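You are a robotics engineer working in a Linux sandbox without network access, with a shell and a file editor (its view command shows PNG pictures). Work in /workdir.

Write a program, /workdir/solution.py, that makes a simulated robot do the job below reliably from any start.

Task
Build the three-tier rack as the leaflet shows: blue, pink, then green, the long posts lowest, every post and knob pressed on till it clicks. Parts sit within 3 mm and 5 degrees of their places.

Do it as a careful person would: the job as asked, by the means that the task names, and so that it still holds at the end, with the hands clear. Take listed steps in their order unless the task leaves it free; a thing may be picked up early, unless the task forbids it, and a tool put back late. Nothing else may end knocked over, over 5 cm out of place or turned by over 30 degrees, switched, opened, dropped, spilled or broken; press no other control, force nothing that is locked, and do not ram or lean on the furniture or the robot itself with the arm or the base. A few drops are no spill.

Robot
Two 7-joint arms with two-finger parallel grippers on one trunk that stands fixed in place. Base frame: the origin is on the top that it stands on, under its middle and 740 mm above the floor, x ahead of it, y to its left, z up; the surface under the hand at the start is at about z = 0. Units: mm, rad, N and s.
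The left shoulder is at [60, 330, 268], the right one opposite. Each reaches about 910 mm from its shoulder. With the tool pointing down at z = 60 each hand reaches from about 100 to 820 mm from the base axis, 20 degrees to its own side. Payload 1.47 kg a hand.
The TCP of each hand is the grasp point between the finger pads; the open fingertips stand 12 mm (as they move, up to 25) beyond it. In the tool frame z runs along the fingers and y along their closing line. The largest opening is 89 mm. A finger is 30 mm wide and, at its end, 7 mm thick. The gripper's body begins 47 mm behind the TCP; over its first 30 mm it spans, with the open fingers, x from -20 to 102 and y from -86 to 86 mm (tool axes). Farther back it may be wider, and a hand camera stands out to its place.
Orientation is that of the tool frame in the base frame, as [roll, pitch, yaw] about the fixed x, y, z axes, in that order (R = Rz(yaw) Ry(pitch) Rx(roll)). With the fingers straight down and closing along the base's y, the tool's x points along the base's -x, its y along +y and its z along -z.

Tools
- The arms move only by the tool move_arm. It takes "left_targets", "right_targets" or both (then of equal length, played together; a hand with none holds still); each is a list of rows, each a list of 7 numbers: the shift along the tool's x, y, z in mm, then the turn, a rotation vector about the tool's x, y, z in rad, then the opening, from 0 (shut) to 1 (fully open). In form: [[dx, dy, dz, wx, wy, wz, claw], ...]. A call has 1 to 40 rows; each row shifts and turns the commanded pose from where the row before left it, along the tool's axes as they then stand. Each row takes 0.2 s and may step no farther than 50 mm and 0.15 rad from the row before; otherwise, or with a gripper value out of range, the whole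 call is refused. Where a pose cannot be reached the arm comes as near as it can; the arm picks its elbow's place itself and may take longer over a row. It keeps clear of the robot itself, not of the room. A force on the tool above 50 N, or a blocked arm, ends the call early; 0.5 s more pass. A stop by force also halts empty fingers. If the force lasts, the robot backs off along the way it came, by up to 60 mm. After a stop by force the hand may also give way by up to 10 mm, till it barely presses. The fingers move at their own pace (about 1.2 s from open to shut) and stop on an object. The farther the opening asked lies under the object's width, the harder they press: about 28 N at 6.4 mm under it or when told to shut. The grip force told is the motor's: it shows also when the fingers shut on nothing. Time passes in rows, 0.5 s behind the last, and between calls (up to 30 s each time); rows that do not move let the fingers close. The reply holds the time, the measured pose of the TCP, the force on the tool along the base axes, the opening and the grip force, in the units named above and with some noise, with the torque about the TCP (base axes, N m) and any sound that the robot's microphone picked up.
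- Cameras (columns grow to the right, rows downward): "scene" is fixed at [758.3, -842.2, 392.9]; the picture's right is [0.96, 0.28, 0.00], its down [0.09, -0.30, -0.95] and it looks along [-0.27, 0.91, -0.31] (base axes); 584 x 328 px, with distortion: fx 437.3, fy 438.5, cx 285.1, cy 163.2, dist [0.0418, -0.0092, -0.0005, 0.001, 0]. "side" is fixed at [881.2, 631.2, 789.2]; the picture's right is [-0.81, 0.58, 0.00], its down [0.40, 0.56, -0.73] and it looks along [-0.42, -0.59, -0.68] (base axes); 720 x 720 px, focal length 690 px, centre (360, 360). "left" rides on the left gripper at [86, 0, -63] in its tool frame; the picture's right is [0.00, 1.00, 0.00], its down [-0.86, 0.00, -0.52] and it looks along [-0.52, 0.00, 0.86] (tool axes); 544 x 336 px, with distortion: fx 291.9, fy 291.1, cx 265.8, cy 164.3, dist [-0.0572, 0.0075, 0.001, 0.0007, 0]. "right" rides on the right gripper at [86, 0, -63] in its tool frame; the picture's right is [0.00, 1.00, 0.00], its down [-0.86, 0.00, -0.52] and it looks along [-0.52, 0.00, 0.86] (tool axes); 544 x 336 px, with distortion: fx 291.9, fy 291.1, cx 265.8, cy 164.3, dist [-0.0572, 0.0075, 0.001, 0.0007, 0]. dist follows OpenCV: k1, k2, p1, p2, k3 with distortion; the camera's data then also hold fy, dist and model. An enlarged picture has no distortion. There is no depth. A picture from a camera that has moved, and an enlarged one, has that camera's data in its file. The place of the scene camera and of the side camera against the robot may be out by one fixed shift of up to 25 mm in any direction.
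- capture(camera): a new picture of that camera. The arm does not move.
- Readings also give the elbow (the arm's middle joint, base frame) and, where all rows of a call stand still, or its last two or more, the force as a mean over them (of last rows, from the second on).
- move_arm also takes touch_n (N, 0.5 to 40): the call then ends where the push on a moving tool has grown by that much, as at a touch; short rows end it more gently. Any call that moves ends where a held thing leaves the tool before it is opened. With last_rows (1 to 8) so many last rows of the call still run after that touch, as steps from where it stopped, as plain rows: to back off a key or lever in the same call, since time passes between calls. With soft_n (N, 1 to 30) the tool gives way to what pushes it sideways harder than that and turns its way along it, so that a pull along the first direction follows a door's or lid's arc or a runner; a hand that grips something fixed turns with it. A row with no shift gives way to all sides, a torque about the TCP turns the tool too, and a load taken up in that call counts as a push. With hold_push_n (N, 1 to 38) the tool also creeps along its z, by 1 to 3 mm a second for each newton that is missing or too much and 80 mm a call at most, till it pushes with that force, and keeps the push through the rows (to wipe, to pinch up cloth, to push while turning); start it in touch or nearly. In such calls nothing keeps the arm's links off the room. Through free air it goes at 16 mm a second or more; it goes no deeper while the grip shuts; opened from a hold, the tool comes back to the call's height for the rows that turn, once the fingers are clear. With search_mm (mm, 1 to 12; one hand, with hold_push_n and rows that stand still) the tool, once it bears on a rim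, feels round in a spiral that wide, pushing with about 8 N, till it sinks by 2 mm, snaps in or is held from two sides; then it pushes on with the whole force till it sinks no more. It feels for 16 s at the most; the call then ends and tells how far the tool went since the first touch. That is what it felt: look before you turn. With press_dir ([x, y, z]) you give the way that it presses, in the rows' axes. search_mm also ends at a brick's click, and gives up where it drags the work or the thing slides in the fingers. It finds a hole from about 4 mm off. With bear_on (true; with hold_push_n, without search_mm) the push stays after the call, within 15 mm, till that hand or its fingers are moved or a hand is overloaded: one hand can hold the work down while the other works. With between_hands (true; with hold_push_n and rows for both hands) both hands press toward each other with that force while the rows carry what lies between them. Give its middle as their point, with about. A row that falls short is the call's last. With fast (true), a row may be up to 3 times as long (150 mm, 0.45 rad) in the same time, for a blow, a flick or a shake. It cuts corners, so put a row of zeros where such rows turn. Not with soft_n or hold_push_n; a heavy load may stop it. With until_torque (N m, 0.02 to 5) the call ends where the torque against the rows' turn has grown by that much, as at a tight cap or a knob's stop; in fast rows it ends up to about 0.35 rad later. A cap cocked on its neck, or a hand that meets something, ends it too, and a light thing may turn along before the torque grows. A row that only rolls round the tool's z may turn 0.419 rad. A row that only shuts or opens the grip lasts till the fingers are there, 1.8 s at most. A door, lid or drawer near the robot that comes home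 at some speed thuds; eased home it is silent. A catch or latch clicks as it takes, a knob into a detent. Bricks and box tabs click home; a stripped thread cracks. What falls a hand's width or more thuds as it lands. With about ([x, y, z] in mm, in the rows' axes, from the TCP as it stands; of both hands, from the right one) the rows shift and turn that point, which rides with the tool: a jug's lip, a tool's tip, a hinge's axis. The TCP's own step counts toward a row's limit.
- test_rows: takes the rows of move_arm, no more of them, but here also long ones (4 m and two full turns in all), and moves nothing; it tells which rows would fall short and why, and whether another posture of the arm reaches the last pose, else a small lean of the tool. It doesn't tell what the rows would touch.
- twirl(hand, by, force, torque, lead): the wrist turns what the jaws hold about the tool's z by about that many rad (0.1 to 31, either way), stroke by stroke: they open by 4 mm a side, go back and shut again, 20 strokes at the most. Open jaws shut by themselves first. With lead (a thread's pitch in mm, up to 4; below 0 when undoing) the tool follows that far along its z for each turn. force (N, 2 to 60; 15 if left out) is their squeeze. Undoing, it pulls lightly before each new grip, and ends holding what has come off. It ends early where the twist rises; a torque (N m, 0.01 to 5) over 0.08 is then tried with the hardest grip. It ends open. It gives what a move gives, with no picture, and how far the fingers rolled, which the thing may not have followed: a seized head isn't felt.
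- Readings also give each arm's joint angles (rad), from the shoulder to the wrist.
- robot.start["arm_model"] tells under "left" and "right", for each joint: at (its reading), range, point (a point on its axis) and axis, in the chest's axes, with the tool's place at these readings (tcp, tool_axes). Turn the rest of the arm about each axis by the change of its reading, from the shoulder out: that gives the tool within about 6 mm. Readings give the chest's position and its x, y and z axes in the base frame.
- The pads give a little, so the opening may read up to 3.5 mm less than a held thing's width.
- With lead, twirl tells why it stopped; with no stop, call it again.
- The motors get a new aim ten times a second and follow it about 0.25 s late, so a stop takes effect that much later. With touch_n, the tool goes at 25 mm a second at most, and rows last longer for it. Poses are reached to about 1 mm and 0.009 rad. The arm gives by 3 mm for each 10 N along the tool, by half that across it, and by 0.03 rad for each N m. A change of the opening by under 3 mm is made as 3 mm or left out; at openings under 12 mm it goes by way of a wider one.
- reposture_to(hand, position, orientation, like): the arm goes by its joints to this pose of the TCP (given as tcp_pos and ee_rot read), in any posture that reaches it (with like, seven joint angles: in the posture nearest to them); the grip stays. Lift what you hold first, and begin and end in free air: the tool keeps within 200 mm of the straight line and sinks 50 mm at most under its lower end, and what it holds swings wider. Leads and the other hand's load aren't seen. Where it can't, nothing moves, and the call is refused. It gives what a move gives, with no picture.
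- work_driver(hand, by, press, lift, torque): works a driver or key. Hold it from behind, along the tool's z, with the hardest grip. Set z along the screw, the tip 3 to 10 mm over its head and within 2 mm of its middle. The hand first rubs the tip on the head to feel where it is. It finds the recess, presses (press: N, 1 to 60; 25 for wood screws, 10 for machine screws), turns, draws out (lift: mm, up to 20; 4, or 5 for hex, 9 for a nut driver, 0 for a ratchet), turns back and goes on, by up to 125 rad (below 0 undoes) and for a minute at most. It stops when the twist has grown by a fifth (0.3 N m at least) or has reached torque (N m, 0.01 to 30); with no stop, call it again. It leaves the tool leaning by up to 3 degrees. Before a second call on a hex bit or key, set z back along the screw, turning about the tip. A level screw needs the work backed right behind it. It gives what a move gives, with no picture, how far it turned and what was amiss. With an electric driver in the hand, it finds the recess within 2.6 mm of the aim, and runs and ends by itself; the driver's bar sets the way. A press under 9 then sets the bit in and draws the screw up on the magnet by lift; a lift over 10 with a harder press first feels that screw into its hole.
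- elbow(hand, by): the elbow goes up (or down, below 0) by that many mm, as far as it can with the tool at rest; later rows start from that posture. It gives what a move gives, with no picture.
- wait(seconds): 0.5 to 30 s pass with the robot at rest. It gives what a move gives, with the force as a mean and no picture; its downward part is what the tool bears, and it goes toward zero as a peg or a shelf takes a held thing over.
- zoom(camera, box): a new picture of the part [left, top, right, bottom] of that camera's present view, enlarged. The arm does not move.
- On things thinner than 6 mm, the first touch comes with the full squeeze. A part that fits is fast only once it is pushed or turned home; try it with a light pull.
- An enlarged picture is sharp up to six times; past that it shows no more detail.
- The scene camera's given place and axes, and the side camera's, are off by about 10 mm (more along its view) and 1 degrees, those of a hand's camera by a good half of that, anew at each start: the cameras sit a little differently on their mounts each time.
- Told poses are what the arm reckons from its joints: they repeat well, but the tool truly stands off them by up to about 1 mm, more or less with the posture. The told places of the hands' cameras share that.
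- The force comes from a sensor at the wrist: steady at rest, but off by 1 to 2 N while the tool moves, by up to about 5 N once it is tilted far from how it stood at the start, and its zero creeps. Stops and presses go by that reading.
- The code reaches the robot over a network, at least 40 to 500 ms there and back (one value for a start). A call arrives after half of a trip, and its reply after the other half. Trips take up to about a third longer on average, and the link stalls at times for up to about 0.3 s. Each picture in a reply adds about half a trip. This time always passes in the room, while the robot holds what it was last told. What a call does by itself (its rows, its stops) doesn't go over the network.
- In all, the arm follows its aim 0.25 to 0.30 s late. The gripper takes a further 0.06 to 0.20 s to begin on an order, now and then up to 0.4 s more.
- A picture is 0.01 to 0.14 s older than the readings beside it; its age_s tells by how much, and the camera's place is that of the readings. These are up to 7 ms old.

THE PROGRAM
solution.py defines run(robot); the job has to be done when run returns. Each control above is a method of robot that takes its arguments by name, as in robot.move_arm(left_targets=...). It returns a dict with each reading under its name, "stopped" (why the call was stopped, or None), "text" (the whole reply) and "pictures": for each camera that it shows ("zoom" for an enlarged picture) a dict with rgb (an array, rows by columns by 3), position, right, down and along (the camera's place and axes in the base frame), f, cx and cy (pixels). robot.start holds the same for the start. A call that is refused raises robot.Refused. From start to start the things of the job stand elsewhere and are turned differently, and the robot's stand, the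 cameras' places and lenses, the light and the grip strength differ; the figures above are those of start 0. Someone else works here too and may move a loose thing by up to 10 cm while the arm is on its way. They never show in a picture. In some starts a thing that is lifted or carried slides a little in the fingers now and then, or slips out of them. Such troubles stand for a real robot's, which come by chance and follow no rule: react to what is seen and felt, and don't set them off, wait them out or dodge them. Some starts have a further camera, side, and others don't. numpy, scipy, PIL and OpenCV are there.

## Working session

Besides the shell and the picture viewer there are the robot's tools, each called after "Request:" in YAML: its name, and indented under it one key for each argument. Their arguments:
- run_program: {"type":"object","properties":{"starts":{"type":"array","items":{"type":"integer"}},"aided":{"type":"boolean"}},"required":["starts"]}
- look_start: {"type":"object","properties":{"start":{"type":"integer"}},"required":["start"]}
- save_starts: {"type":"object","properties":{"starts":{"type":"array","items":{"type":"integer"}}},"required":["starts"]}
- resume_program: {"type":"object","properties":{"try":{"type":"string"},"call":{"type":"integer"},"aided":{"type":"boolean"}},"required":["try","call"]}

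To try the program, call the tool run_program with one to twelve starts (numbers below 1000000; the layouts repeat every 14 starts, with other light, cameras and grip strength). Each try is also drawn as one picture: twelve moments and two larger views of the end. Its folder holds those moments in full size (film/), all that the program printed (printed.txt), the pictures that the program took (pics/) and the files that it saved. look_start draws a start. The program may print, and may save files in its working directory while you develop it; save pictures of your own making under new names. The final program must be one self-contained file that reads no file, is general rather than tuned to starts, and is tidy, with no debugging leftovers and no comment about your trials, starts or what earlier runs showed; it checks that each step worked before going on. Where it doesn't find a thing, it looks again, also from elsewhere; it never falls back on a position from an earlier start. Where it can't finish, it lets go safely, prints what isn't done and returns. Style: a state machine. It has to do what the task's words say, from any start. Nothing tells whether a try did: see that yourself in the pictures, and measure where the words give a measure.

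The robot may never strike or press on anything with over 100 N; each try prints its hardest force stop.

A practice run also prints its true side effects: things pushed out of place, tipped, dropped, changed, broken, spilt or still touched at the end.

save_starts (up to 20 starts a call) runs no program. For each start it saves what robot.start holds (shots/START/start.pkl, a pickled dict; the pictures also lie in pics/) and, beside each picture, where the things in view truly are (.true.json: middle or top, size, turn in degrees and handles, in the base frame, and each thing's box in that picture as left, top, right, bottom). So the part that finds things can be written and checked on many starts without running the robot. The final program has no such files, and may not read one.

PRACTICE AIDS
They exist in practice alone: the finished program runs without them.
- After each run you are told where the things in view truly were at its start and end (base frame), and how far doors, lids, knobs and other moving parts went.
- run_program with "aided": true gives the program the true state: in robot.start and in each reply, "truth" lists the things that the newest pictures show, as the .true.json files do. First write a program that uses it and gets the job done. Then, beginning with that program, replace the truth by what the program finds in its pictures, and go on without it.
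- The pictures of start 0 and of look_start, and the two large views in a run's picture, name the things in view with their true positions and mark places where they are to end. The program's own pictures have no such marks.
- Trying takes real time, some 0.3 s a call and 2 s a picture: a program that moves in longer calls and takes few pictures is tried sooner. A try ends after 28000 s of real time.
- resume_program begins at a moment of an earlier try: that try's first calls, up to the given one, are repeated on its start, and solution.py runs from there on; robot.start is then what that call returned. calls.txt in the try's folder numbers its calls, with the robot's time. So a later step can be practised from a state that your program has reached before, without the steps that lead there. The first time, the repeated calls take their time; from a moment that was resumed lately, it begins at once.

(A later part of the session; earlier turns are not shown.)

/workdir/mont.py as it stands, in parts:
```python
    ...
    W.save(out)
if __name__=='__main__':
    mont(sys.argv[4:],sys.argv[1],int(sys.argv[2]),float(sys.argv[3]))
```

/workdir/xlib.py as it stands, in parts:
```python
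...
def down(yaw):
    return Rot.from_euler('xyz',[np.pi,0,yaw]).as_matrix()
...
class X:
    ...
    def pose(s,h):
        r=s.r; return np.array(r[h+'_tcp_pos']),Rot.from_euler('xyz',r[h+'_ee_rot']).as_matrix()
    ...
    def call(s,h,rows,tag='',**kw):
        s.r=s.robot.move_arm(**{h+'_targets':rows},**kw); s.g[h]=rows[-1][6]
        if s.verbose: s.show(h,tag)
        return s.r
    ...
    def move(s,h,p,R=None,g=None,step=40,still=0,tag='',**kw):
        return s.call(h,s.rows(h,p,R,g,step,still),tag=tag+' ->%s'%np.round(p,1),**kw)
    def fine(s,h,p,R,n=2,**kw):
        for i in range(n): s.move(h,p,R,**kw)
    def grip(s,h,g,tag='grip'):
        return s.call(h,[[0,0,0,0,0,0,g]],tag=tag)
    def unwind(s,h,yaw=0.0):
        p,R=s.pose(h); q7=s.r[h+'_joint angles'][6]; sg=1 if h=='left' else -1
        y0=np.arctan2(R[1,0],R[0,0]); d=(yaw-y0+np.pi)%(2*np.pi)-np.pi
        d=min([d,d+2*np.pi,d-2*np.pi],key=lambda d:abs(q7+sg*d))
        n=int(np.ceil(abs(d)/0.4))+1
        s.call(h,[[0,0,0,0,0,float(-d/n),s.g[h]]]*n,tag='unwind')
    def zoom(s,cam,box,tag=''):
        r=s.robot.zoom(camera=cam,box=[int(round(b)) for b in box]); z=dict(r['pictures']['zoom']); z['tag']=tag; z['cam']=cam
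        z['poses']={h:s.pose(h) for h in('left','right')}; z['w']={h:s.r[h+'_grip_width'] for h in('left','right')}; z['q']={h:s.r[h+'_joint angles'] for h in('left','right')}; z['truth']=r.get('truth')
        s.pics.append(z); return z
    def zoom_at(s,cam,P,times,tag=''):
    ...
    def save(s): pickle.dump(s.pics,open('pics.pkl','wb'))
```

Request:
run_program:
  starts: [7]
  aided: true

```text
start 7: the program ran to its end; ended at 204 s after 165 calls; force stops 0; side effects: none; picture: runs/004_start7/film.png
truly, at the start (base frame, mm): pink rack tier middle [390.0, 325.0, 30.0], turned 90.0 degrees; green rack tier middle [376.0, -254.0, 30.0], turned -5.0 degrees; long post middle [560.0, -105.0, 52.0], turned -90.0 degrees; long post middle [530.0, -165.0, 52.0], turned -90.0 degrees; long post middle [560.0, -225.0, 52.0], turned -90.0 degrees; long post middle [530.0, -285.0, 52.0], turned -90.0 degrees; short post middle [498.0, 319.0, 22.0], turned -156.0 degrees; short post middle [580.0, 155.0, 22.0], turned 116.0 degrees; short post middle [573.0, 278.0, 22.0], turned 81.0 degrees; short post middle [510.0, 181.0, 22.0], turned -51.0 degrees; rack knob middle [539.0, 133.0, 23.0], turned -22.0 degrees; rack knob middle [542.0, 27.0, 23.0], turned -152.0 degrees; rack knob middle [382.0, -83.0, 23.0], turned 92.0 degrees; rack knob middle [575.0, 197.0, 23.0], turned 61.0 degrees; blue rack tier middle [410.0, 45.0, 30.0], turned 90.0 degrees; black kit board middle [460.0, 45.0, 11.0], turned 90.0 degrees
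truly, at the end (base frame, mm): pink rack tier middle [390.0, 325.0, 30.0], turned 90.0 degrees; green rack tier middle [376.0, -254.0, 30.0], turned -5.0 degrees; long post middle [560.0, -105.0, 52.0], turned -90.0 degrees; long post middle [530.0, -165.0, 52.0], turned -90.0 degrees; long post middle [560.0, -225.0, 52.0], turned -90.0 degrees; long post middle [530.0, -285.0, 52.0], turned -90.0 degrees; short post middle [498.0, 319.0, 22.0], turned -156.0 degrees; short post middle [580.0, 155.0, 22.0], turned 116.0 degrees; short post middle [573.0, 278.0, 22.0], turned 81.0 degrees; short post middle [510.0, 181.0, 22.0], turned -51.0 degrees; rack knob middle [539.0, 133.0, 23.0], turned -22.0 degrees; rack knob middle [542.0, 27.0, 23.0], turned -152.0 degrees; rack knob middle [382.0, -83.0, 23.0], turned 92.0 degrees; rack knob middle [575.0, 197.0, 23.0], turned 61.0 degrees; blue rack tier middle [410.0, 45.0, 30.0], turned 90.0 degrees; black kit board middle [460.0, 45.0, 11.0], turned 90.0 degrees
.0, 235.3] [-3.142, 0.679, 1.989] F [-1.7, -0.2, 0.8] T [0.11, -0.16, 0.2] w 88.9 0.0 q [-2.16  1.03  1.86  2.35 -0.36  1.04  1.96] {}
 ->[453.4 419.2 105.6] t 179.9 left [453.7, 419.0, 105.5] [-3.142, 0.679, 1.991] F [-1.7, 0.3, 0.7] T [0.04, -0.16, 0.19] w 88.9 0.0 q [-2.04  1.03  1.49  2.46 -0.53  0.75  1.87] {}
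 ->[453.4 419.2 235.6] t 182.1 left [453.4, 419.7, 236.4] [-3.142, 0.679, 1.991] F [-1.9, 0.1, 0.8] T [0.08, -0.19, 0.22] w 88.9 0.1 q [-2.16  1.02  1.86  2.34 -0.35  1.04  1.96] {}
 ->[480 330 330] t 185.9 left [479.7, 330.8, 329.9] [3.136, 0.002, -0.007] F [-0.1, 0.0, 0.0] T [0.01, -0.01, 0.0] w 88.9 0.0 q [-1.48  0.9   2.06  1.9  -0.77  1.72  0.66] {}
 ->[500.8 511.  245.6] t 188.6 left [500.4, 510.8, 245.3] [3.137, 0.679, 1.049] F [-0.9, -1.0, -0.1] T [0.15, -0.04, 0.06] w 88.9 0.0 q [-1.34  1.03  1.43  1.31 -0.42  1.94  1.1 ] {}
 ->[500.8 511.  115.6] t 190.8 left [500.5, 511.3, 116.3] [3.141, 0.679, 1.051] F [-0.4, -1.3, 0.2] T [0.19, -0.01, 0.03] w 88.9 0.1 q [-1.38  1.19  1.33  1.5  -0.57  1.72  1.06] {}
 ->[500.8 511.  245.6] t 192.8 left [501.0, 511.0, 246.0] [-3.14, 0.683, 1.045] F [-0.6, -1.2, -0.2] T [0.16, -0.01, 0.03] w 88.9 0.2 q [-1.33  1.04  1.44  1.29 -0.44  1.96  1.11] {}
 ->[480 330 330] t 195.4 left [479.8, 330.6, 329.3] [-3.142, 0.002, 0.002] F [0.2, 0.1, 0.3] T [-0.01, 0.03, 0.01] w 88.9 0.1 q [-1.48  0.89  2.06  1.9  -0.76  1.72  0.66] {}
 ->[575.7 -46.  245.6] t 198.1 left [548.7, 53.3, 267.2] [-3.138, 0.499, 0.004] F [0.6, -1.2, -0.3] T [0.16, 0.15, -0.09] w 88.9 0.1 q [ 0.23  1.12  1.12  0.36 -0.66  2.25  0.73] {'left hand out of reach, approached as far as the arm can': 'row 8 (row 8: the arm is stretched; short by 26.0 mm and 0.052 rad)'}
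 ->[575.7 -46.  115.6] t 199.4 left [548.8, 49.1, 256.1] [-3.133, 0.51, 0.01] F [0.4, -1.2, -0.5] T [0.18, 0.14, -0.1] w 88.9 0.0 q [ 0.22  1.05  0.83  0.49 -0.39  2.15  0.71] {'left hand out of reach, approached as far as the arm can': 'row 1 (row 1: the arm is stretched; short by 24.0 mm and 0.017 rad)'}
 ->[575.7 -46.  245.6] t 200.8 left [548.9, 47.4, 256.3] [-3.133, 0.51, 0.01] F [0.3, -1.2, -0.6] T [0.17, 0.13, -0.1] w 88.9 0.1 q [ 0.27  1.09  0.81  0.37 -0.4   2.2   0.69] {'left hand out of reach, approached as far as the arm can': 'row 1 (row 1: the arm is stretched; short by 32.0 mm and 0.052 rad)'}
 ->[480 330 330] t 204.2 left [480.0, 329.5, 329.1] [-3.141, 0.004, 0.001] F [-0.3, -0.3, 0.0] T [0.05, -0.04, 0.0] w 88.9 0.1 q [-1.08 -0.35  0.91  1.95  0.28  1.42 -0.24] {}
```

```bash
cd /workdir; cat > t1.py <<'EOF'
import pickle,numpy as np,cv2
P=pickle.load(open('runs/004_start7/pics.pkl','rb'))
def proj(z,X):
    c=(X-z['position'])@np.array([z['right'],z['down'],z['along']]).T
    return z['cx']+z['f']*c[...,0]/c[...,2],z['cy']+z['f']*c[...,1]/c[...,2]
G=[z for z in P if z['tag']=='grip']
outs=[]
for i,z in enumerate(G):
    p,R=z['poses']['right']; ax=1 if i<5 else 0
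    big=i%5==4
    s=1.0 if big else 2.0
    a,b=np.meshgrid((np.arange(480)-240)/s,(np.arange(400)-330)/s)
    X=p+a[...,None]*R[:,ax]+b[...,None]*R[:,2]
    u,v=proj(z,X); im=cv2.remap(z['rgb'],u.astype('f4'),v.astype('f4'),cv2.INTER_LINEAR)
    im=(255*(im/255.)**0.6).astype('u1')
    st=40 if big else 20
    for k in range(-400,400,st):
        xx=int(240+k*s); yy=int(330+k*s)
        if 0<=xx<480: im[::4,xx]=(255,0,0); cv2.putText(im,str(k),(xx-8,395),0,.3,(0,0,255))
        if 0<=yy<400: im[yy,::4]=(255,0,0); cv2.putText(im,str(k),(0,yy),0,.3,(0,0,255))
    outs.append(im)
o=np.vstack([np.hstack([outs[0],outs[1],outs[2]]),np.hstack([outs[3],outs[5],outs[7]]),np.hstack([outs[4],outs[9],outs[6]])])
cv2.imwrite('v/a.png',o[...,::-1])
Q=[z['rgb'] for z in P if z['tag']=='part']
cv2.imwrite('v/b.png',np.vstack([np.hstack(Q[:2]),np.hstack(Q[2:4]),np.hstack(Q[4:6])])[...,::-1])
EOF
python3 t1.py
```

```text
(no output)
```

View /workdir/v/a.png

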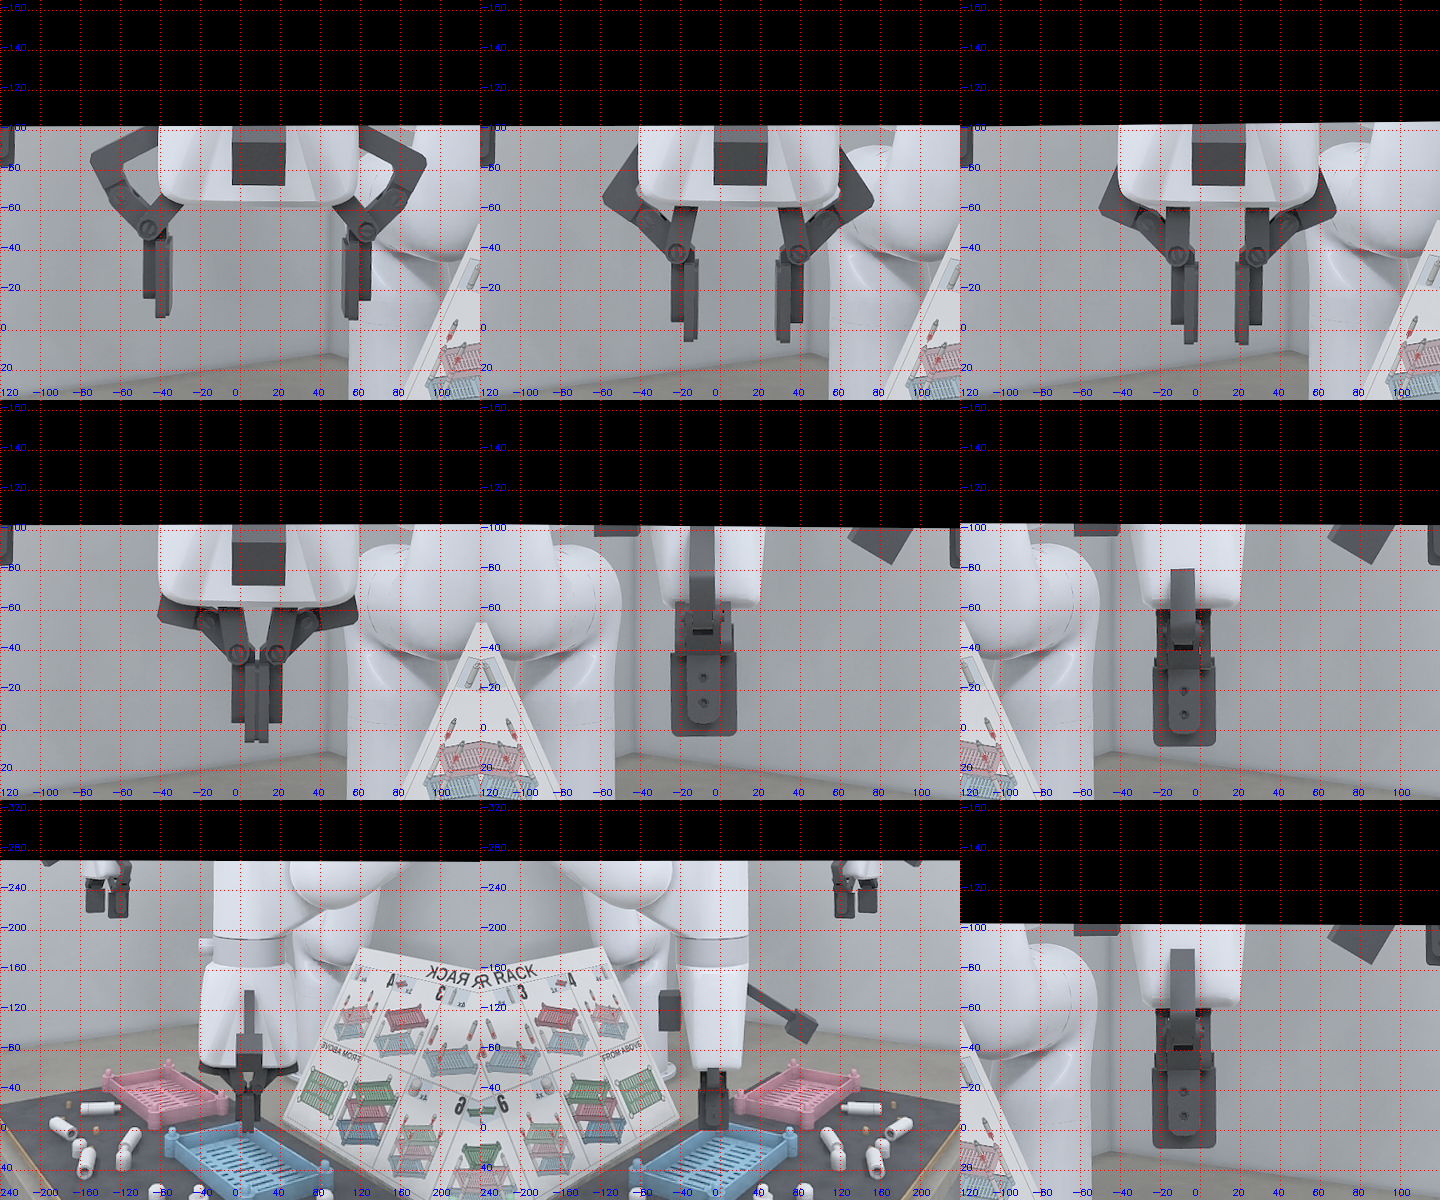

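View /workdir/v/b.png

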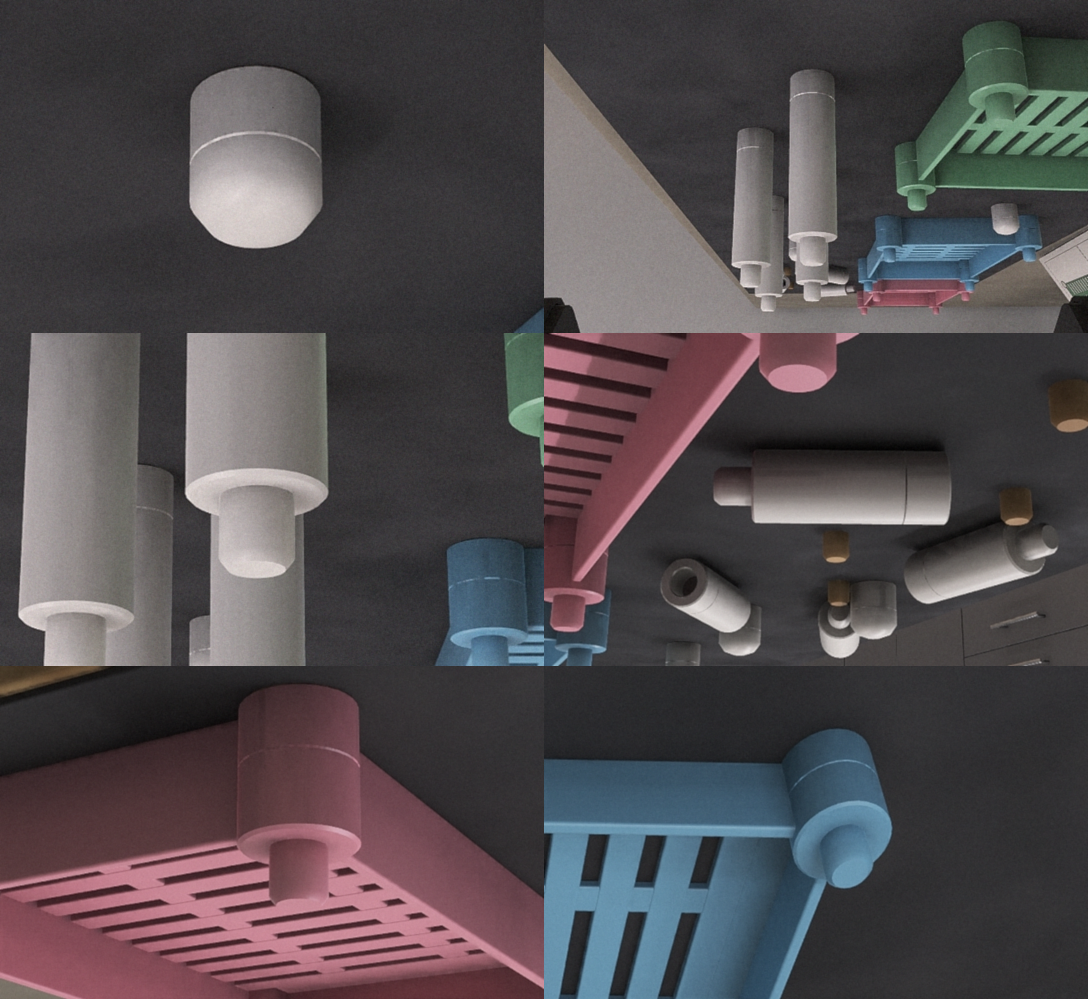

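```bash
cd /workdir; cat > t2.py <<'EOF'
import pickle,numpy as np,cv2,sys
from scipy.spatial.transform import Rotation as Rot
from scipy.optimize import least_squares
np.set_printoptions(precision=3,suppress=True,linewidth=200)
rv=lambda w:Rot.from_rotvec(w).as_matrix()
def outline(profile,eye,step=1.0,creases=()):
    pr=np.array([(0,profile[0][1])]+list(profile)+[(0,profile[-1][1])],float)
    d=np.diff(pr,axis=0); n=np.c_[d[:,1],-d[:,0]]
    rho=np.hypot(*eye[:2]); a0=np.arctan2(eye[1],eye[0])
    X=[];T=[];ID=[]
    for i in range(1,len(pr)-1):
        r,h=pr[i]; a=np.linspace(-np.pi,np.pi,int(2*np.pi*r/step),endpoint=False)
        f=[n[k,0]*(rho*np.cos(a)-r)+n[k,1]*(eye[2]-h)>0 for k in(i-1,i)]
        m=f[0]^f[1] if i-1 not in creases else f[0]|f[1]
        a=a[m]+a0
        X.append(np.c_[r*np.cos(a),r*np.sin(a),h+0*a]);T.append(np.c_[-np.sin(a),np.cos(a),0*a]);ID.append(np.c_[i-1+0*a,a])
        if i<len(pr)-2:
            c=(r-n[i,1]*(eye[2]-h)/n[i,0])/rho
            if abs(c)<1:
                k=int(np.hypot(*d[i])/step); t=(np.arange(k)+.5)/max(k,1); q=pr[i]+t[:,None]*d[i]
                for a in(a0+np.arccos(c),a0-np.arccos(c)):
                    X.append(np.c_[q[:,0]*np.cos(a),q[:,0]*np.sin(a),q[:,1]]);T.append(np.tile([d[i,0]*np.cos(a),d[i,0]*np.sin(a),d[i,1]],(k,1))/np.hypot(*d[i]));ID.append(np.c_[i-1+t,a+0*t])
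    return np.vstack(X),np.vstack(T),np.vstack(ID)
def hid_cyl(X,e,r,h0,h1):
    d=e-X; a=(d[:,:2]**2).sum(1); b=(X[:,:2]*d[:,:2]).sum(1); c=(X[:,:2]**2).sum(1)-r*r
    D=b*b-a*c; s=np.sqrt(np.maximum(D,0)); t0=(-b-s)/a;t1=(-b+s)/a
    u=(h0-X[:,2])/d[:,2];v=(h1-X[:,2])/d[:,2]
    return (D>0)&(np.maximum(np.maximum(t0,np.minimum(u,v)),0)<np.minimum(t1,np.maximum(u,v)))
def hid_box(X,e,lo,hi):
    d=e-X; u=(np.array(lo)-X)/d;v=(np.array(hi)-X)/d
    return np.maximum(np.minimum(u,v).max(1),0)<np.maximum(u,v).min(1)
def proj(z,Rc,pc,X):
    c=(X-pc)@Rc; return np.c_[z['cx']+z['f']*c[:,0]/c[:,2],z['cy']+z['f']*c[:,1]/c[:,2]]-0.5
def edges(z,uv,n,L):
    if 'im' not in z: z['im']=cv2.GaussianBlur(z['rgb'].astype('f4'),(0,0),.8)
    s=np.arange(-L-2,L+2.1,.5); t=np.c_[-n[:,1],n[:,0]]
    pr=0
    for k in(-2,-1,0,1,2):
        q=(uv+k*t)[:,None]+s[None,:,None]*n[:,None]
        pr=pr+cv2.remap(z['im'],q.astype('f4'),None,cv2.INTER_LINEAR,borderMode=cv2.BORDER_REPLICATE)/5
    g=np.linalg.norm(pr[:,4:]-pr[:,:-4],axis=2)/2; s=s[2:-2]
    pk=(g[:,1:-1]>=g[:,:-2])&(g[:,1:-1]>g[:,2:])
    k=np.argmax(pk*g[:,1:-1]*np.exp(-.5*(s[1:-1]/L)**2),1)+1; i=np.arange(len(k))
    a,b,c=g[i,k-1],g[i,k],g[i,k+1]
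    return s[k]+.25*(a-c)/np.minimum(a-2*b+c,-1e-6),b*pk[i,k-1]
def shift(z,uv,n,L):
    im=cv2.GaussianBlur(z['rgb'].astype('f4'),(0,0),1.5); gx=cv2.Sobel(im,-1,1,0)/8;gy=cv2.Sobel(im,-1,0,1)/8
    gx=np.pad(gx,((L,L),(L,L),(0,0)));gy=np.pad(gy,((L,L),(L,L),(0,0)))
    S=0
    for (u,v),m in zip(np.round(uv).astype(int),n):
        a=gx[v:v+2*L+1,u:u+2*L+1];b=gy[v:v+2*L+1,u:u+2*L+1]
        g=np.linalg.norm(a*m[0]+b*m[1],axis=2)-np.linalg.norm(a*m[1]-b*m[0],axis=2); S=S+np.sqrt(np.maximum(g,0))
    v,u=np.unravel_index(np.argmax(S),S.shape); return np.array([u-L,v-L])
if __name__=='__main__':
    P=pickle.load(open(sys.argv[1]+'/pics.pkl','rb')); C0=np.array([410,float(sys.argv[2]),12])
    CAMR=np.array([[0,1,0],[-.8567,0,-.5158],[-.5158,0,.8567]]).T; CAMP=np.array([86.2,-0.0,-63.3])
    for z in P[10:13]+P[60:63]:
        if z['cam'] in z['poses']:
            p,R=z['poses'][z['cam']]; print(z['cam'],R.T@(z['position']-p),(R.T@np.array([z['right'],z['down'],z['along']]).T).T.ravel())
    SG=np.array([(1,1),(-1,1),(-1,-1),(1,-1)])
    def profs(d): return [[(d[2],0),(d[2],26-d[3]),(d[2]-d[3],26)],[(d[4],26),(d[4],d[7]-d[5]),(d[6],d[7])]]
    for h in('right','left'):
        Z=[z for z in P if z['cam']==h and z['tag'][0]=='c']; nv=len(Z)//4
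        d0=np.array([57,92,10.5,.8,5,1.5,3.8,36])
        x=np.zeros(7+6+8+3*nv)
        def cam(x,i):
            z=Z[i];Rc=np.array([z['right'],z['down'],z['along']]).T;Rc=Rot.from_matrix(Rc).as_matrix()
            return Rc@rv(x[3:6]/100),z['position']+Rc@x[:3]+x[21+i//4*3:24+i//4*3]
        for it,(L,sig) in enumerate([(5,.5),(4,.5),(3,.5),(2.5,.5),(2.5,.001),(2.5,.5)]):
            M=[];Ro=rv(x[10:13]/100);po=C0+x[7:10];d=d0+x[13:21];vis=[]
            for i,z in enumerate(Z):
                Rc,pc=cam(x,i);k=int(z['tag'][1]);c=np.r_[SG[k]*d[:2],0];e=Ro.T@(pc-po)
                A=[]
                for j,pr in enumerate(profs(d)):
                    X,T,ID=outline(pr,e-c,.8,creases=(2,) if j else ())
                    ok=~hid_cyl(X,e-c,*((5.6,26,36.5) if j==0 else (10,0,25)))
                    X=X+c
                    for s in(1,-1): ok&=~hid_box(X,e,[s*57-2.5,-92,-1],[s*57+2.5,92,24.5])&~hid_box(X,e,[-57,s*92-2.5,-1],[57,s*92+2.5,24.5])
                    ok&=~hid_box(X,e,[-57,-92,-1],[57,92,20])
                    A.append(np.c_[X,T,ID,j+0*X[:,0]][ok])
                A=np.vstack(A);X=A[:,:3]@Ro.T+po;uv=proj(z,Rc,pc,X);t=proj(z,Rc,pc,X+.1*A[:,3:6]@Ro.T)-uv
                n=np.c_[t[:,1],-t[:,0]];n/=np.linalg.norm(n,axis=1)[:,None]
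                ok=(uv>3).all(1)&(uv<[540,329]).all(1);A=A[ok];uv=uv[ok];n=n[ok]
                if len(uv)<40: continue
                if it<2 or it>3: uv=uv+shift(z,uv,n,90 if it==0 else 25)
                s,g=edges(z,uv,n,L);ok=g>3;q=uv+s[:,None]*n
                if np.mean(ok&(abs(s)<2))<.55: continue
                m=np.c_[n,-(n*(q+.5-[z['cx'],z['cy']])).sum(1)/z['f']];m/=np.linalg.norm(m,axis=1)[:,None]
                M.append((i,k,A[ok],m[ok]))
                if it==5:
                    im=cv2.resize(z['rgb'],None,fx=2,fy=2)
                    for a,b in zip(uv[ok],q[ok]): cv2.circle(im,tuple(np.round(a*2+.5).astype(int)),1,(255,0,0),-1);cv2.circle(im,tuple(np.round(b*2+.5).astype(int)),1,(255,255,0),-1)
                    vis.append(cv2.getRectSubPix(im,(400,400),tuple(uv.mean(0)*2)))
            def res(x,split=False):
                Ro=rv(x[10:13]/100);po=C0+x[7:10];d=d0+x[13:21];pr=np.array(profs(d));r=[]
                for i,k,A,m in M:
                    Rc,pc=cam(x,i);j=A[:,8].astype(int);i0=np.minimum(A[:,6].astype(int),1);t=(A[:,6]-i0)[:,None]
                    q=pr[j,i0]*(1-t)+pr[j,i0+1]*t
                    X=np.c_[q[:,0]*np.cos(A[:,7]),q[:,0]*np.sin(A[:,7]),q[:,1]]+np.r_[SG[k]*d[:2],0]
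                    r.append((((X@Ro.T+po-pc)@Rc)*m).sum(1))
                if split: return r
                r=np.concatenate(r);c=[1,.3,.15,.1,.1,.1][it]
                return np.r_[np.sign(r)*c*np.sqrt(np.log1p((r/c)**2))/.3,x[21:]/sig,x[13:21]/(.01 if it<2 else 2),x[6]]
            x=least_squares(res,x,max_nfev=15).x
            r=res(x,True)
            if it>=4: print(h,it,len(M),'cam',x[:6],'tier',x[7:13],'dims',d0+x[13:21],'mad',np.median(abs(np.concatenate(r))))
        print(x[21:].reshape(-1,3).T); print(np.array([np.median(abs(a)) for a in r]))
        cv2.imwrite('v/%s.png'%h,np.vstack([np.hstack(vis[k:k+4]) for k in(0,8,16)])[...,::-1])
EOF
time python3 t2.py runs/004_start7 45
```

```text
right [ 86.067  -0.083 -62.572] [ 0.001  1.     0.001 -0.855  0.002 -0.518 -0.518 -0.     0.855]
right [ 86.166   0.016 -62.552] [ 0.001  1.     0.001 -0.855  0.002 -0.518 -0.518 -0.     0.855]
right [ 86.166   0.016 -62.552] [ 0.001  1.     0.001 -0.855  0.002 -0.518 -0.518 -0.     0.855]
left [ 86.333   0.566 -63.23 ] [ 0.001  1.     0.001 -0.855  0.001 -0.518 -0.518  0.     0.855]
left [ 86.333   0.566 -63.23 ] [ 0.001  1.     0.001 -0.855  0.001 -0.518 -0.518  0.     0.855]
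left [ 86.333   0.566 -63.23 ] [ 0.001  1.     0.001 -0.855  0.001 -0.518 -0.518  0.     0.855]
right 4 36 cam [-0.527 -0.807 -1.094 -0.307  1.063  0.37 ] tier [-0.106 -0.342  0.234 -0.053  0.12  -0.221] dims [56.996 91.964 10.494  0.735  5.003  1.617  3.817 35.93 ] mad 0.1055786698907415
right 5 36 cam [-1.161 -0.92  -3.86  -0.348  1.246  0.17 ] tier [-0.107 -0.274  0.146 -0.011  0.117  0.01 ] dims [57.518 92.829 10.603  0.653  5.054  1.591  3.844 36.084] mad 0.03507513573985932
[[-0.126 -0.25  -0.046 -0.082  0.084 -0.201  0.125 -0.254  0.75 ]
 [ 0.132  0.14  -0.047 -0.045 -0.287 -0.212  0.185  0.258 -0.124]
 [ 0.121 -0.41   0.177  0.18  -0.564 -0.166  0.076 -0.438  1.025]]
[0.044 0.037 0.039 0.043 0.037 0.036 0.043 0.024 0.033 0.038 0.033 0.032 0.031 0.037 0.036 0.031 0.051 0.026 0.023 0.021 0.028 0.033 0.033 0.034 0.025 0.026 0.04  0.028 0.046 0.059 0.04  0.03  0.055
 0.041 0.052 0.063]
left 4 36 cam [-5.767  1.839  6.926 -0.075  0.442 -0.944] tier [-0.154  0.18   0.038  0.039  0.153  0.321] dims [57.016 92.069 10.522  0.576  4.995  1.52   3.821 36.051] mad 0.07408686517377916
left 5 36 cam [-5.593  1.659  4.787 -0.135  0.376 -0.793] tier [-0.164  0.144 -0.045 -0.005  0.138  0.164] dims [57.461 92.748 10.6    0.593  5.036  1.546  3.844 36.126] mad 0.03078197552636386
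[[ 0.149 -0.036 -0.157  0.05  -0.106 -0.046 -0.014 -0.296  0.457]
 [-0.195 -0.137 -0.071  0.032  0.047  0.169 -0.098  0.052  0.202]
 [ 0.095 -0.275  0.094  0.03  -0.405  0.007  0.081 -0.34   0.713]]
[0.03  0.038 0.034 0.023 0.025 0.03  0.037 0.043 0.023 0.017 0.045 0.024 0.041 0.036 0.022 0.033 0.032 0.021 0.027 0.033 0.045 0.037 0.022 0.024 0.034 0.038 0.025 0.022 0.026 0.027 0.029 0.026 0.085
 0.044 0.033 0.051]
real	0m47.045s
user	0m56.596s
sys	0m1.277s
```

View /workdir/v/right.png

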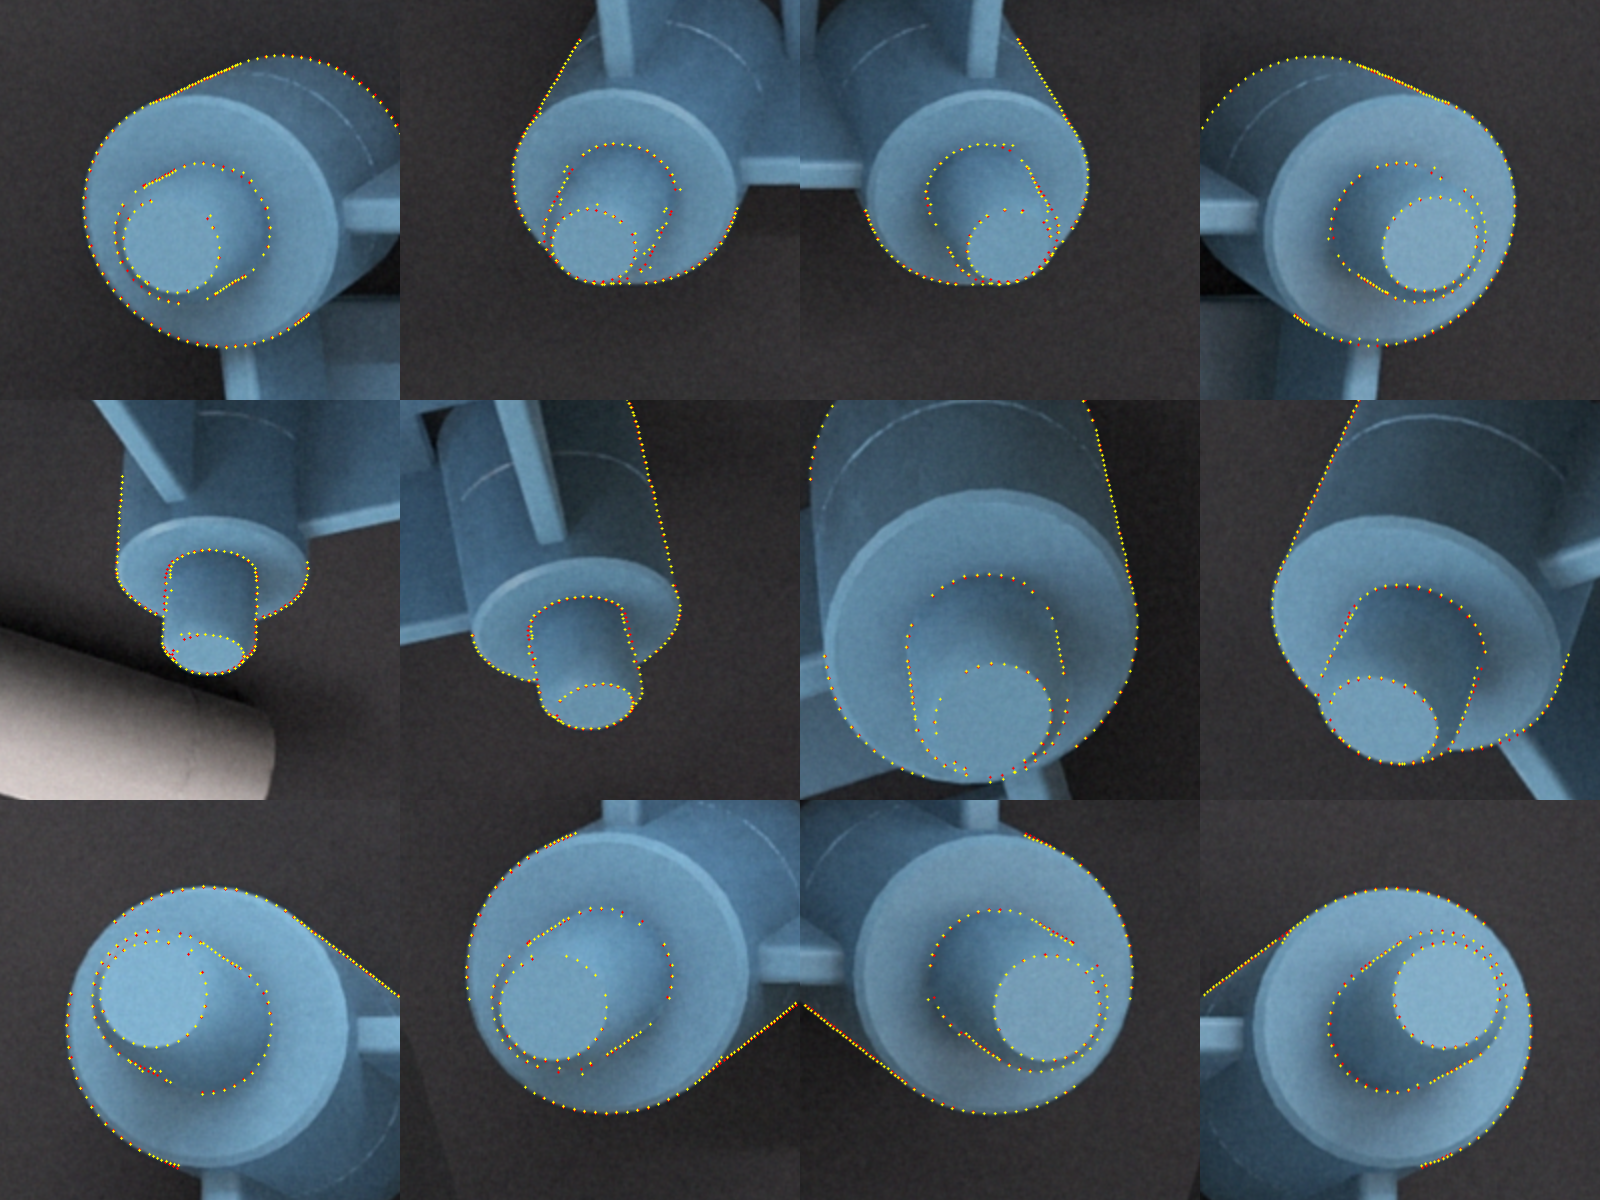

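```bash
cd /workdir; python3 - <<'EOF'
import pickle,numpy as np
from scipy.spatial.transform import Rotation as Rot
np.set_printoptions(precision=4,suppress=True,linewidth=200)
A=[]
for s in range(20):
    d=pickle.load(open(f'shots/{s}/start.pkl','rb'))
    for h in('left','right'):
        z=d['pictures'][h];R=Rot.from_euler('xyz',d[h+'_ee_rot']).as_matrix();p=np.array(d[h+'_tcp_pos'])
        A.append(np.r_[R.T@(z['position']-p),R.T@z['along'],z['f'],z['fy'],z['cx'],z['cy'],z['dist'][0],z['rgb'].shape[:2]])
print(np.mean(A,0));print(np.std(A,0))
EOF
cat > solution.py <<'EOF'
import sys; sys.path.insert(0,'/workdir')
from xlib import *
CAMR=np.array([[0,1,0],[-.8567,0,-.5157],[-.5157,0,.8567]]).T
def look(P,yaw,slant,dist):
    R=down(yaw)@rv([0,np.radians(31-slant),0])
    cam=np.array(P)-dist*(R@CAMR[:,2])
    return cam-R@[86,0,-63],R
def run(robot):
    x=X(robot); D=down(0); t0=time.time()
    def truth(name): return [t for t in x.r['truth'] if name in t['name']]
    T0=robot.start['truth']; first=lambda n:[t for t in T0 if n in t['name']]
    def fresh(name):
        r=robot.capture(camera='side' if 'side' in x.cams else 'scene'); a=[t for t in r['truth'] if name in t['name']]
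        print('TRUTH',[(t['centre'],t['yaw'],t['tilt'],t['foot_top_z']) for t in a]); return a
    def corners(t):
        R=rv([0,0,np.radians(t['yaw'])]); return [np.array(t['centre'])+R@[a,b,0] for a,b in[(92,57),(92,-57),(-92,57),(-92,-57)]]
    def rel(h,d,**kw):
        p,R=x.pose(h); n=int(np.ceil(np.linalg.norm(d)/40)); x.call(h,[[*map(float,R.T@d/n),0,0,0,x.g[h]]]*n,**kw)
    try:
        x.move('left',[480,350,330]); x.unwind('left')
        x.move('right',[480,-300,330]); x.unwind('right')
        for h,s in(('left',1),('right',-1)):
            for y in(420,250,80):
                x.move(h,*look([420,y*s,12],0,12,370),still=2); x.zoom(h,[0,0,544,336],'survey')
            x.move(h,[480,350*s,330],D)
        h='right'; B=first('blue')[0]
        for k,(t,c) in enumerate(zip(first('long'),corners(B))):
            a,b=t['centre'][:2]
            x.fine(h,[a,b,130],D,g=.45,still=2)
            x.move(h,[a,b,80],D,touch_n=5)
            x.grip(h,0)
            x.move(h,[a,b,200],D)
            x.move(h,[c[0],c[1],200],D)
            x.fine(h,[c[0],c[1],80+36+3],D,still=2)
            fresh('long')
            x.move(h,[c[0],c[1],80+26-2],D,step=2,touch_n=4,tag='touch')
            if x.pose(h)[0][2]>111: x.call(h,[[0,0,0,0,0,0,0]]*5,hold_push_n=38,search_mm=5,tag='search')
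            else:
                for F in(12,18,24,30,38):
                    x.call(h,[[0,0,0,0,0,0,0]]*5,hold_push_n=F,tag='press%d'%F)
                    if 'heard' in x.r: break
            x.grip(h,.45)
            x.move(h,[c[0],c[1],200],D)
        B=fresh('blue')[0];t=fresh('pink')[0]; h='left'
        yaw=np.radians((t['yaw']+45)%180-45); Rz=rv([0,0,yaw]); c=np.array(t['centre'])
        g=c+Rz@[0,-57,0]; g[2]=12+6+25
        x.fine(h,g+[0,0,60],down(yaw),g=.25,still=2); x.move(h,g,down(yaw),touch_n=5); x.grip(h,0)
        x.move(h,g+[0,0,130],down(yaw)); fresh('pink'); x.zoom(h,[0,0,544,336],'heldtier')
        yaw=np.radians(B['yaw']); Rz=rv([0,0,yaw]); g=np.array(B['centre'])+Rz@[0,-57,0]; g[2]=43+96
        x.move(h,g+[0,0,34],down(yaw)); x.fine(h,g+[0,0,14],down(yaw),still=2); fresh('pink')
        C=np.array(B['centre'])+[0,0,110]
        x.move('right',*look(C,-np.pi/2,45,380),still=2); x.zoom('right',[0,0,544,336],'obs'); x.zoom_at('right',C,2.2,'obs')
        x.move(h,g-[0,0,2],down(yaw),step=2,touch_n=4,tag='touch'); x.zoom_at('right',C,2.2,'obs')
        if x.pose(h)[0][2]>g[2]+5: x.call(h,[[0,0,0,0,0,0,0]]*5,hold_push_n=10,search_mm=5,tag='search')
        fresh('pink')
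        x.grip(h,.25); x.move(h,g+[0,0,60],down(yaw)); fresh('pink'); x.grip(h,0)
        x.move('right',[480,-350,330],D)
        for c in corners(B):
            x.fine(h,[c[0],c[1],185],D)
            x.move(h,[c[0],c[1],165],D,step=2,touch_n=4,tag='touch')
            for F in(12,18,24,30,38):
                x.call(h,[[0,0,0,0,0,0,0]]*5,hold_push_n=F,tag='press%d'%F)
                if 'heard' in x.r: break
            rel(h,np.array([0,0,25.]))
            fresh('pink')
        t=max(fresh('short'),key=lambda t:t['centre'][1]); c=np.array(t['centre'])
        t=min(first('short'),key=lambda t:np.linalg.norm(c-t['centre']))
        yaw=np.radians((t['yaw']+90)%180-90); sg=np.sign(np.cos(yaw-np.radians(t['yaw'])));u=np.array([np.cos(np.radians(t['yaw'])),np.sin(np.radians(t['yaw'])),0])
        g=c-25*u; g[2]=12+2+25
        x.move(h,[g[0],g[1],190],down(yaw),g=.35);x.fine(h,g+[0,0,45],down(yaw),still=2); x.zoom(h,[0,0,544,336],'hover')
        x.move(h,g,down(yaw),touch_n=4);x.grip(h,0); x.move(h,g+[0,0,100],down(yaw)); x.zoom(h,[0,0,544,336],'held')
        q=np.sqrt(.5); U=np.array([0,-q,q]); zA=np.array([0,-q,-q]); xA=sg*U; RA=np.c_[xA,np.cross(zA,xA),zA]
        H=np.array([430,B['centre'][1]+250,140.])
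        x.move(h,H,D); x.fine(h,H-25*U-17.5*zA,RA,still=2)
        xB=np.array([1.,0,0]);RB=np.c_[xB,np.cross(-U,xB),-U]
        x.move('right',[480,0,330],D,g=.4)
        x.fine('right',H+U*70,RB,still=2); x.zoom('right',[0,0,544,336],'hand')
        x.move('right',H+U*20,RB,touch_n=4); x.grip('right',0); x.zoom_at('scene',H,3,'ho');
        if 'side' in x.cams: x.zoom_at('side',H,3,'ho')
        x.grip('left',.4); rel('left',-zA*50); x.zoom('right',[0,0,544,336],'hand2'); fresh('short')
    finally: x.save(); print('real',time.time()-t0)
EOF
```

```text
[ 86.2273   0.4166 -63.0583  -0.5168  -0.       0.8561 291.9    291.1    265.8    164.3     -0.0572 336.     544.    ]
[0.3048 0.3397 0.3071 0.001  0.001  0.0006 0.     0.     0.     0.     0.     0.     0.    ]
```

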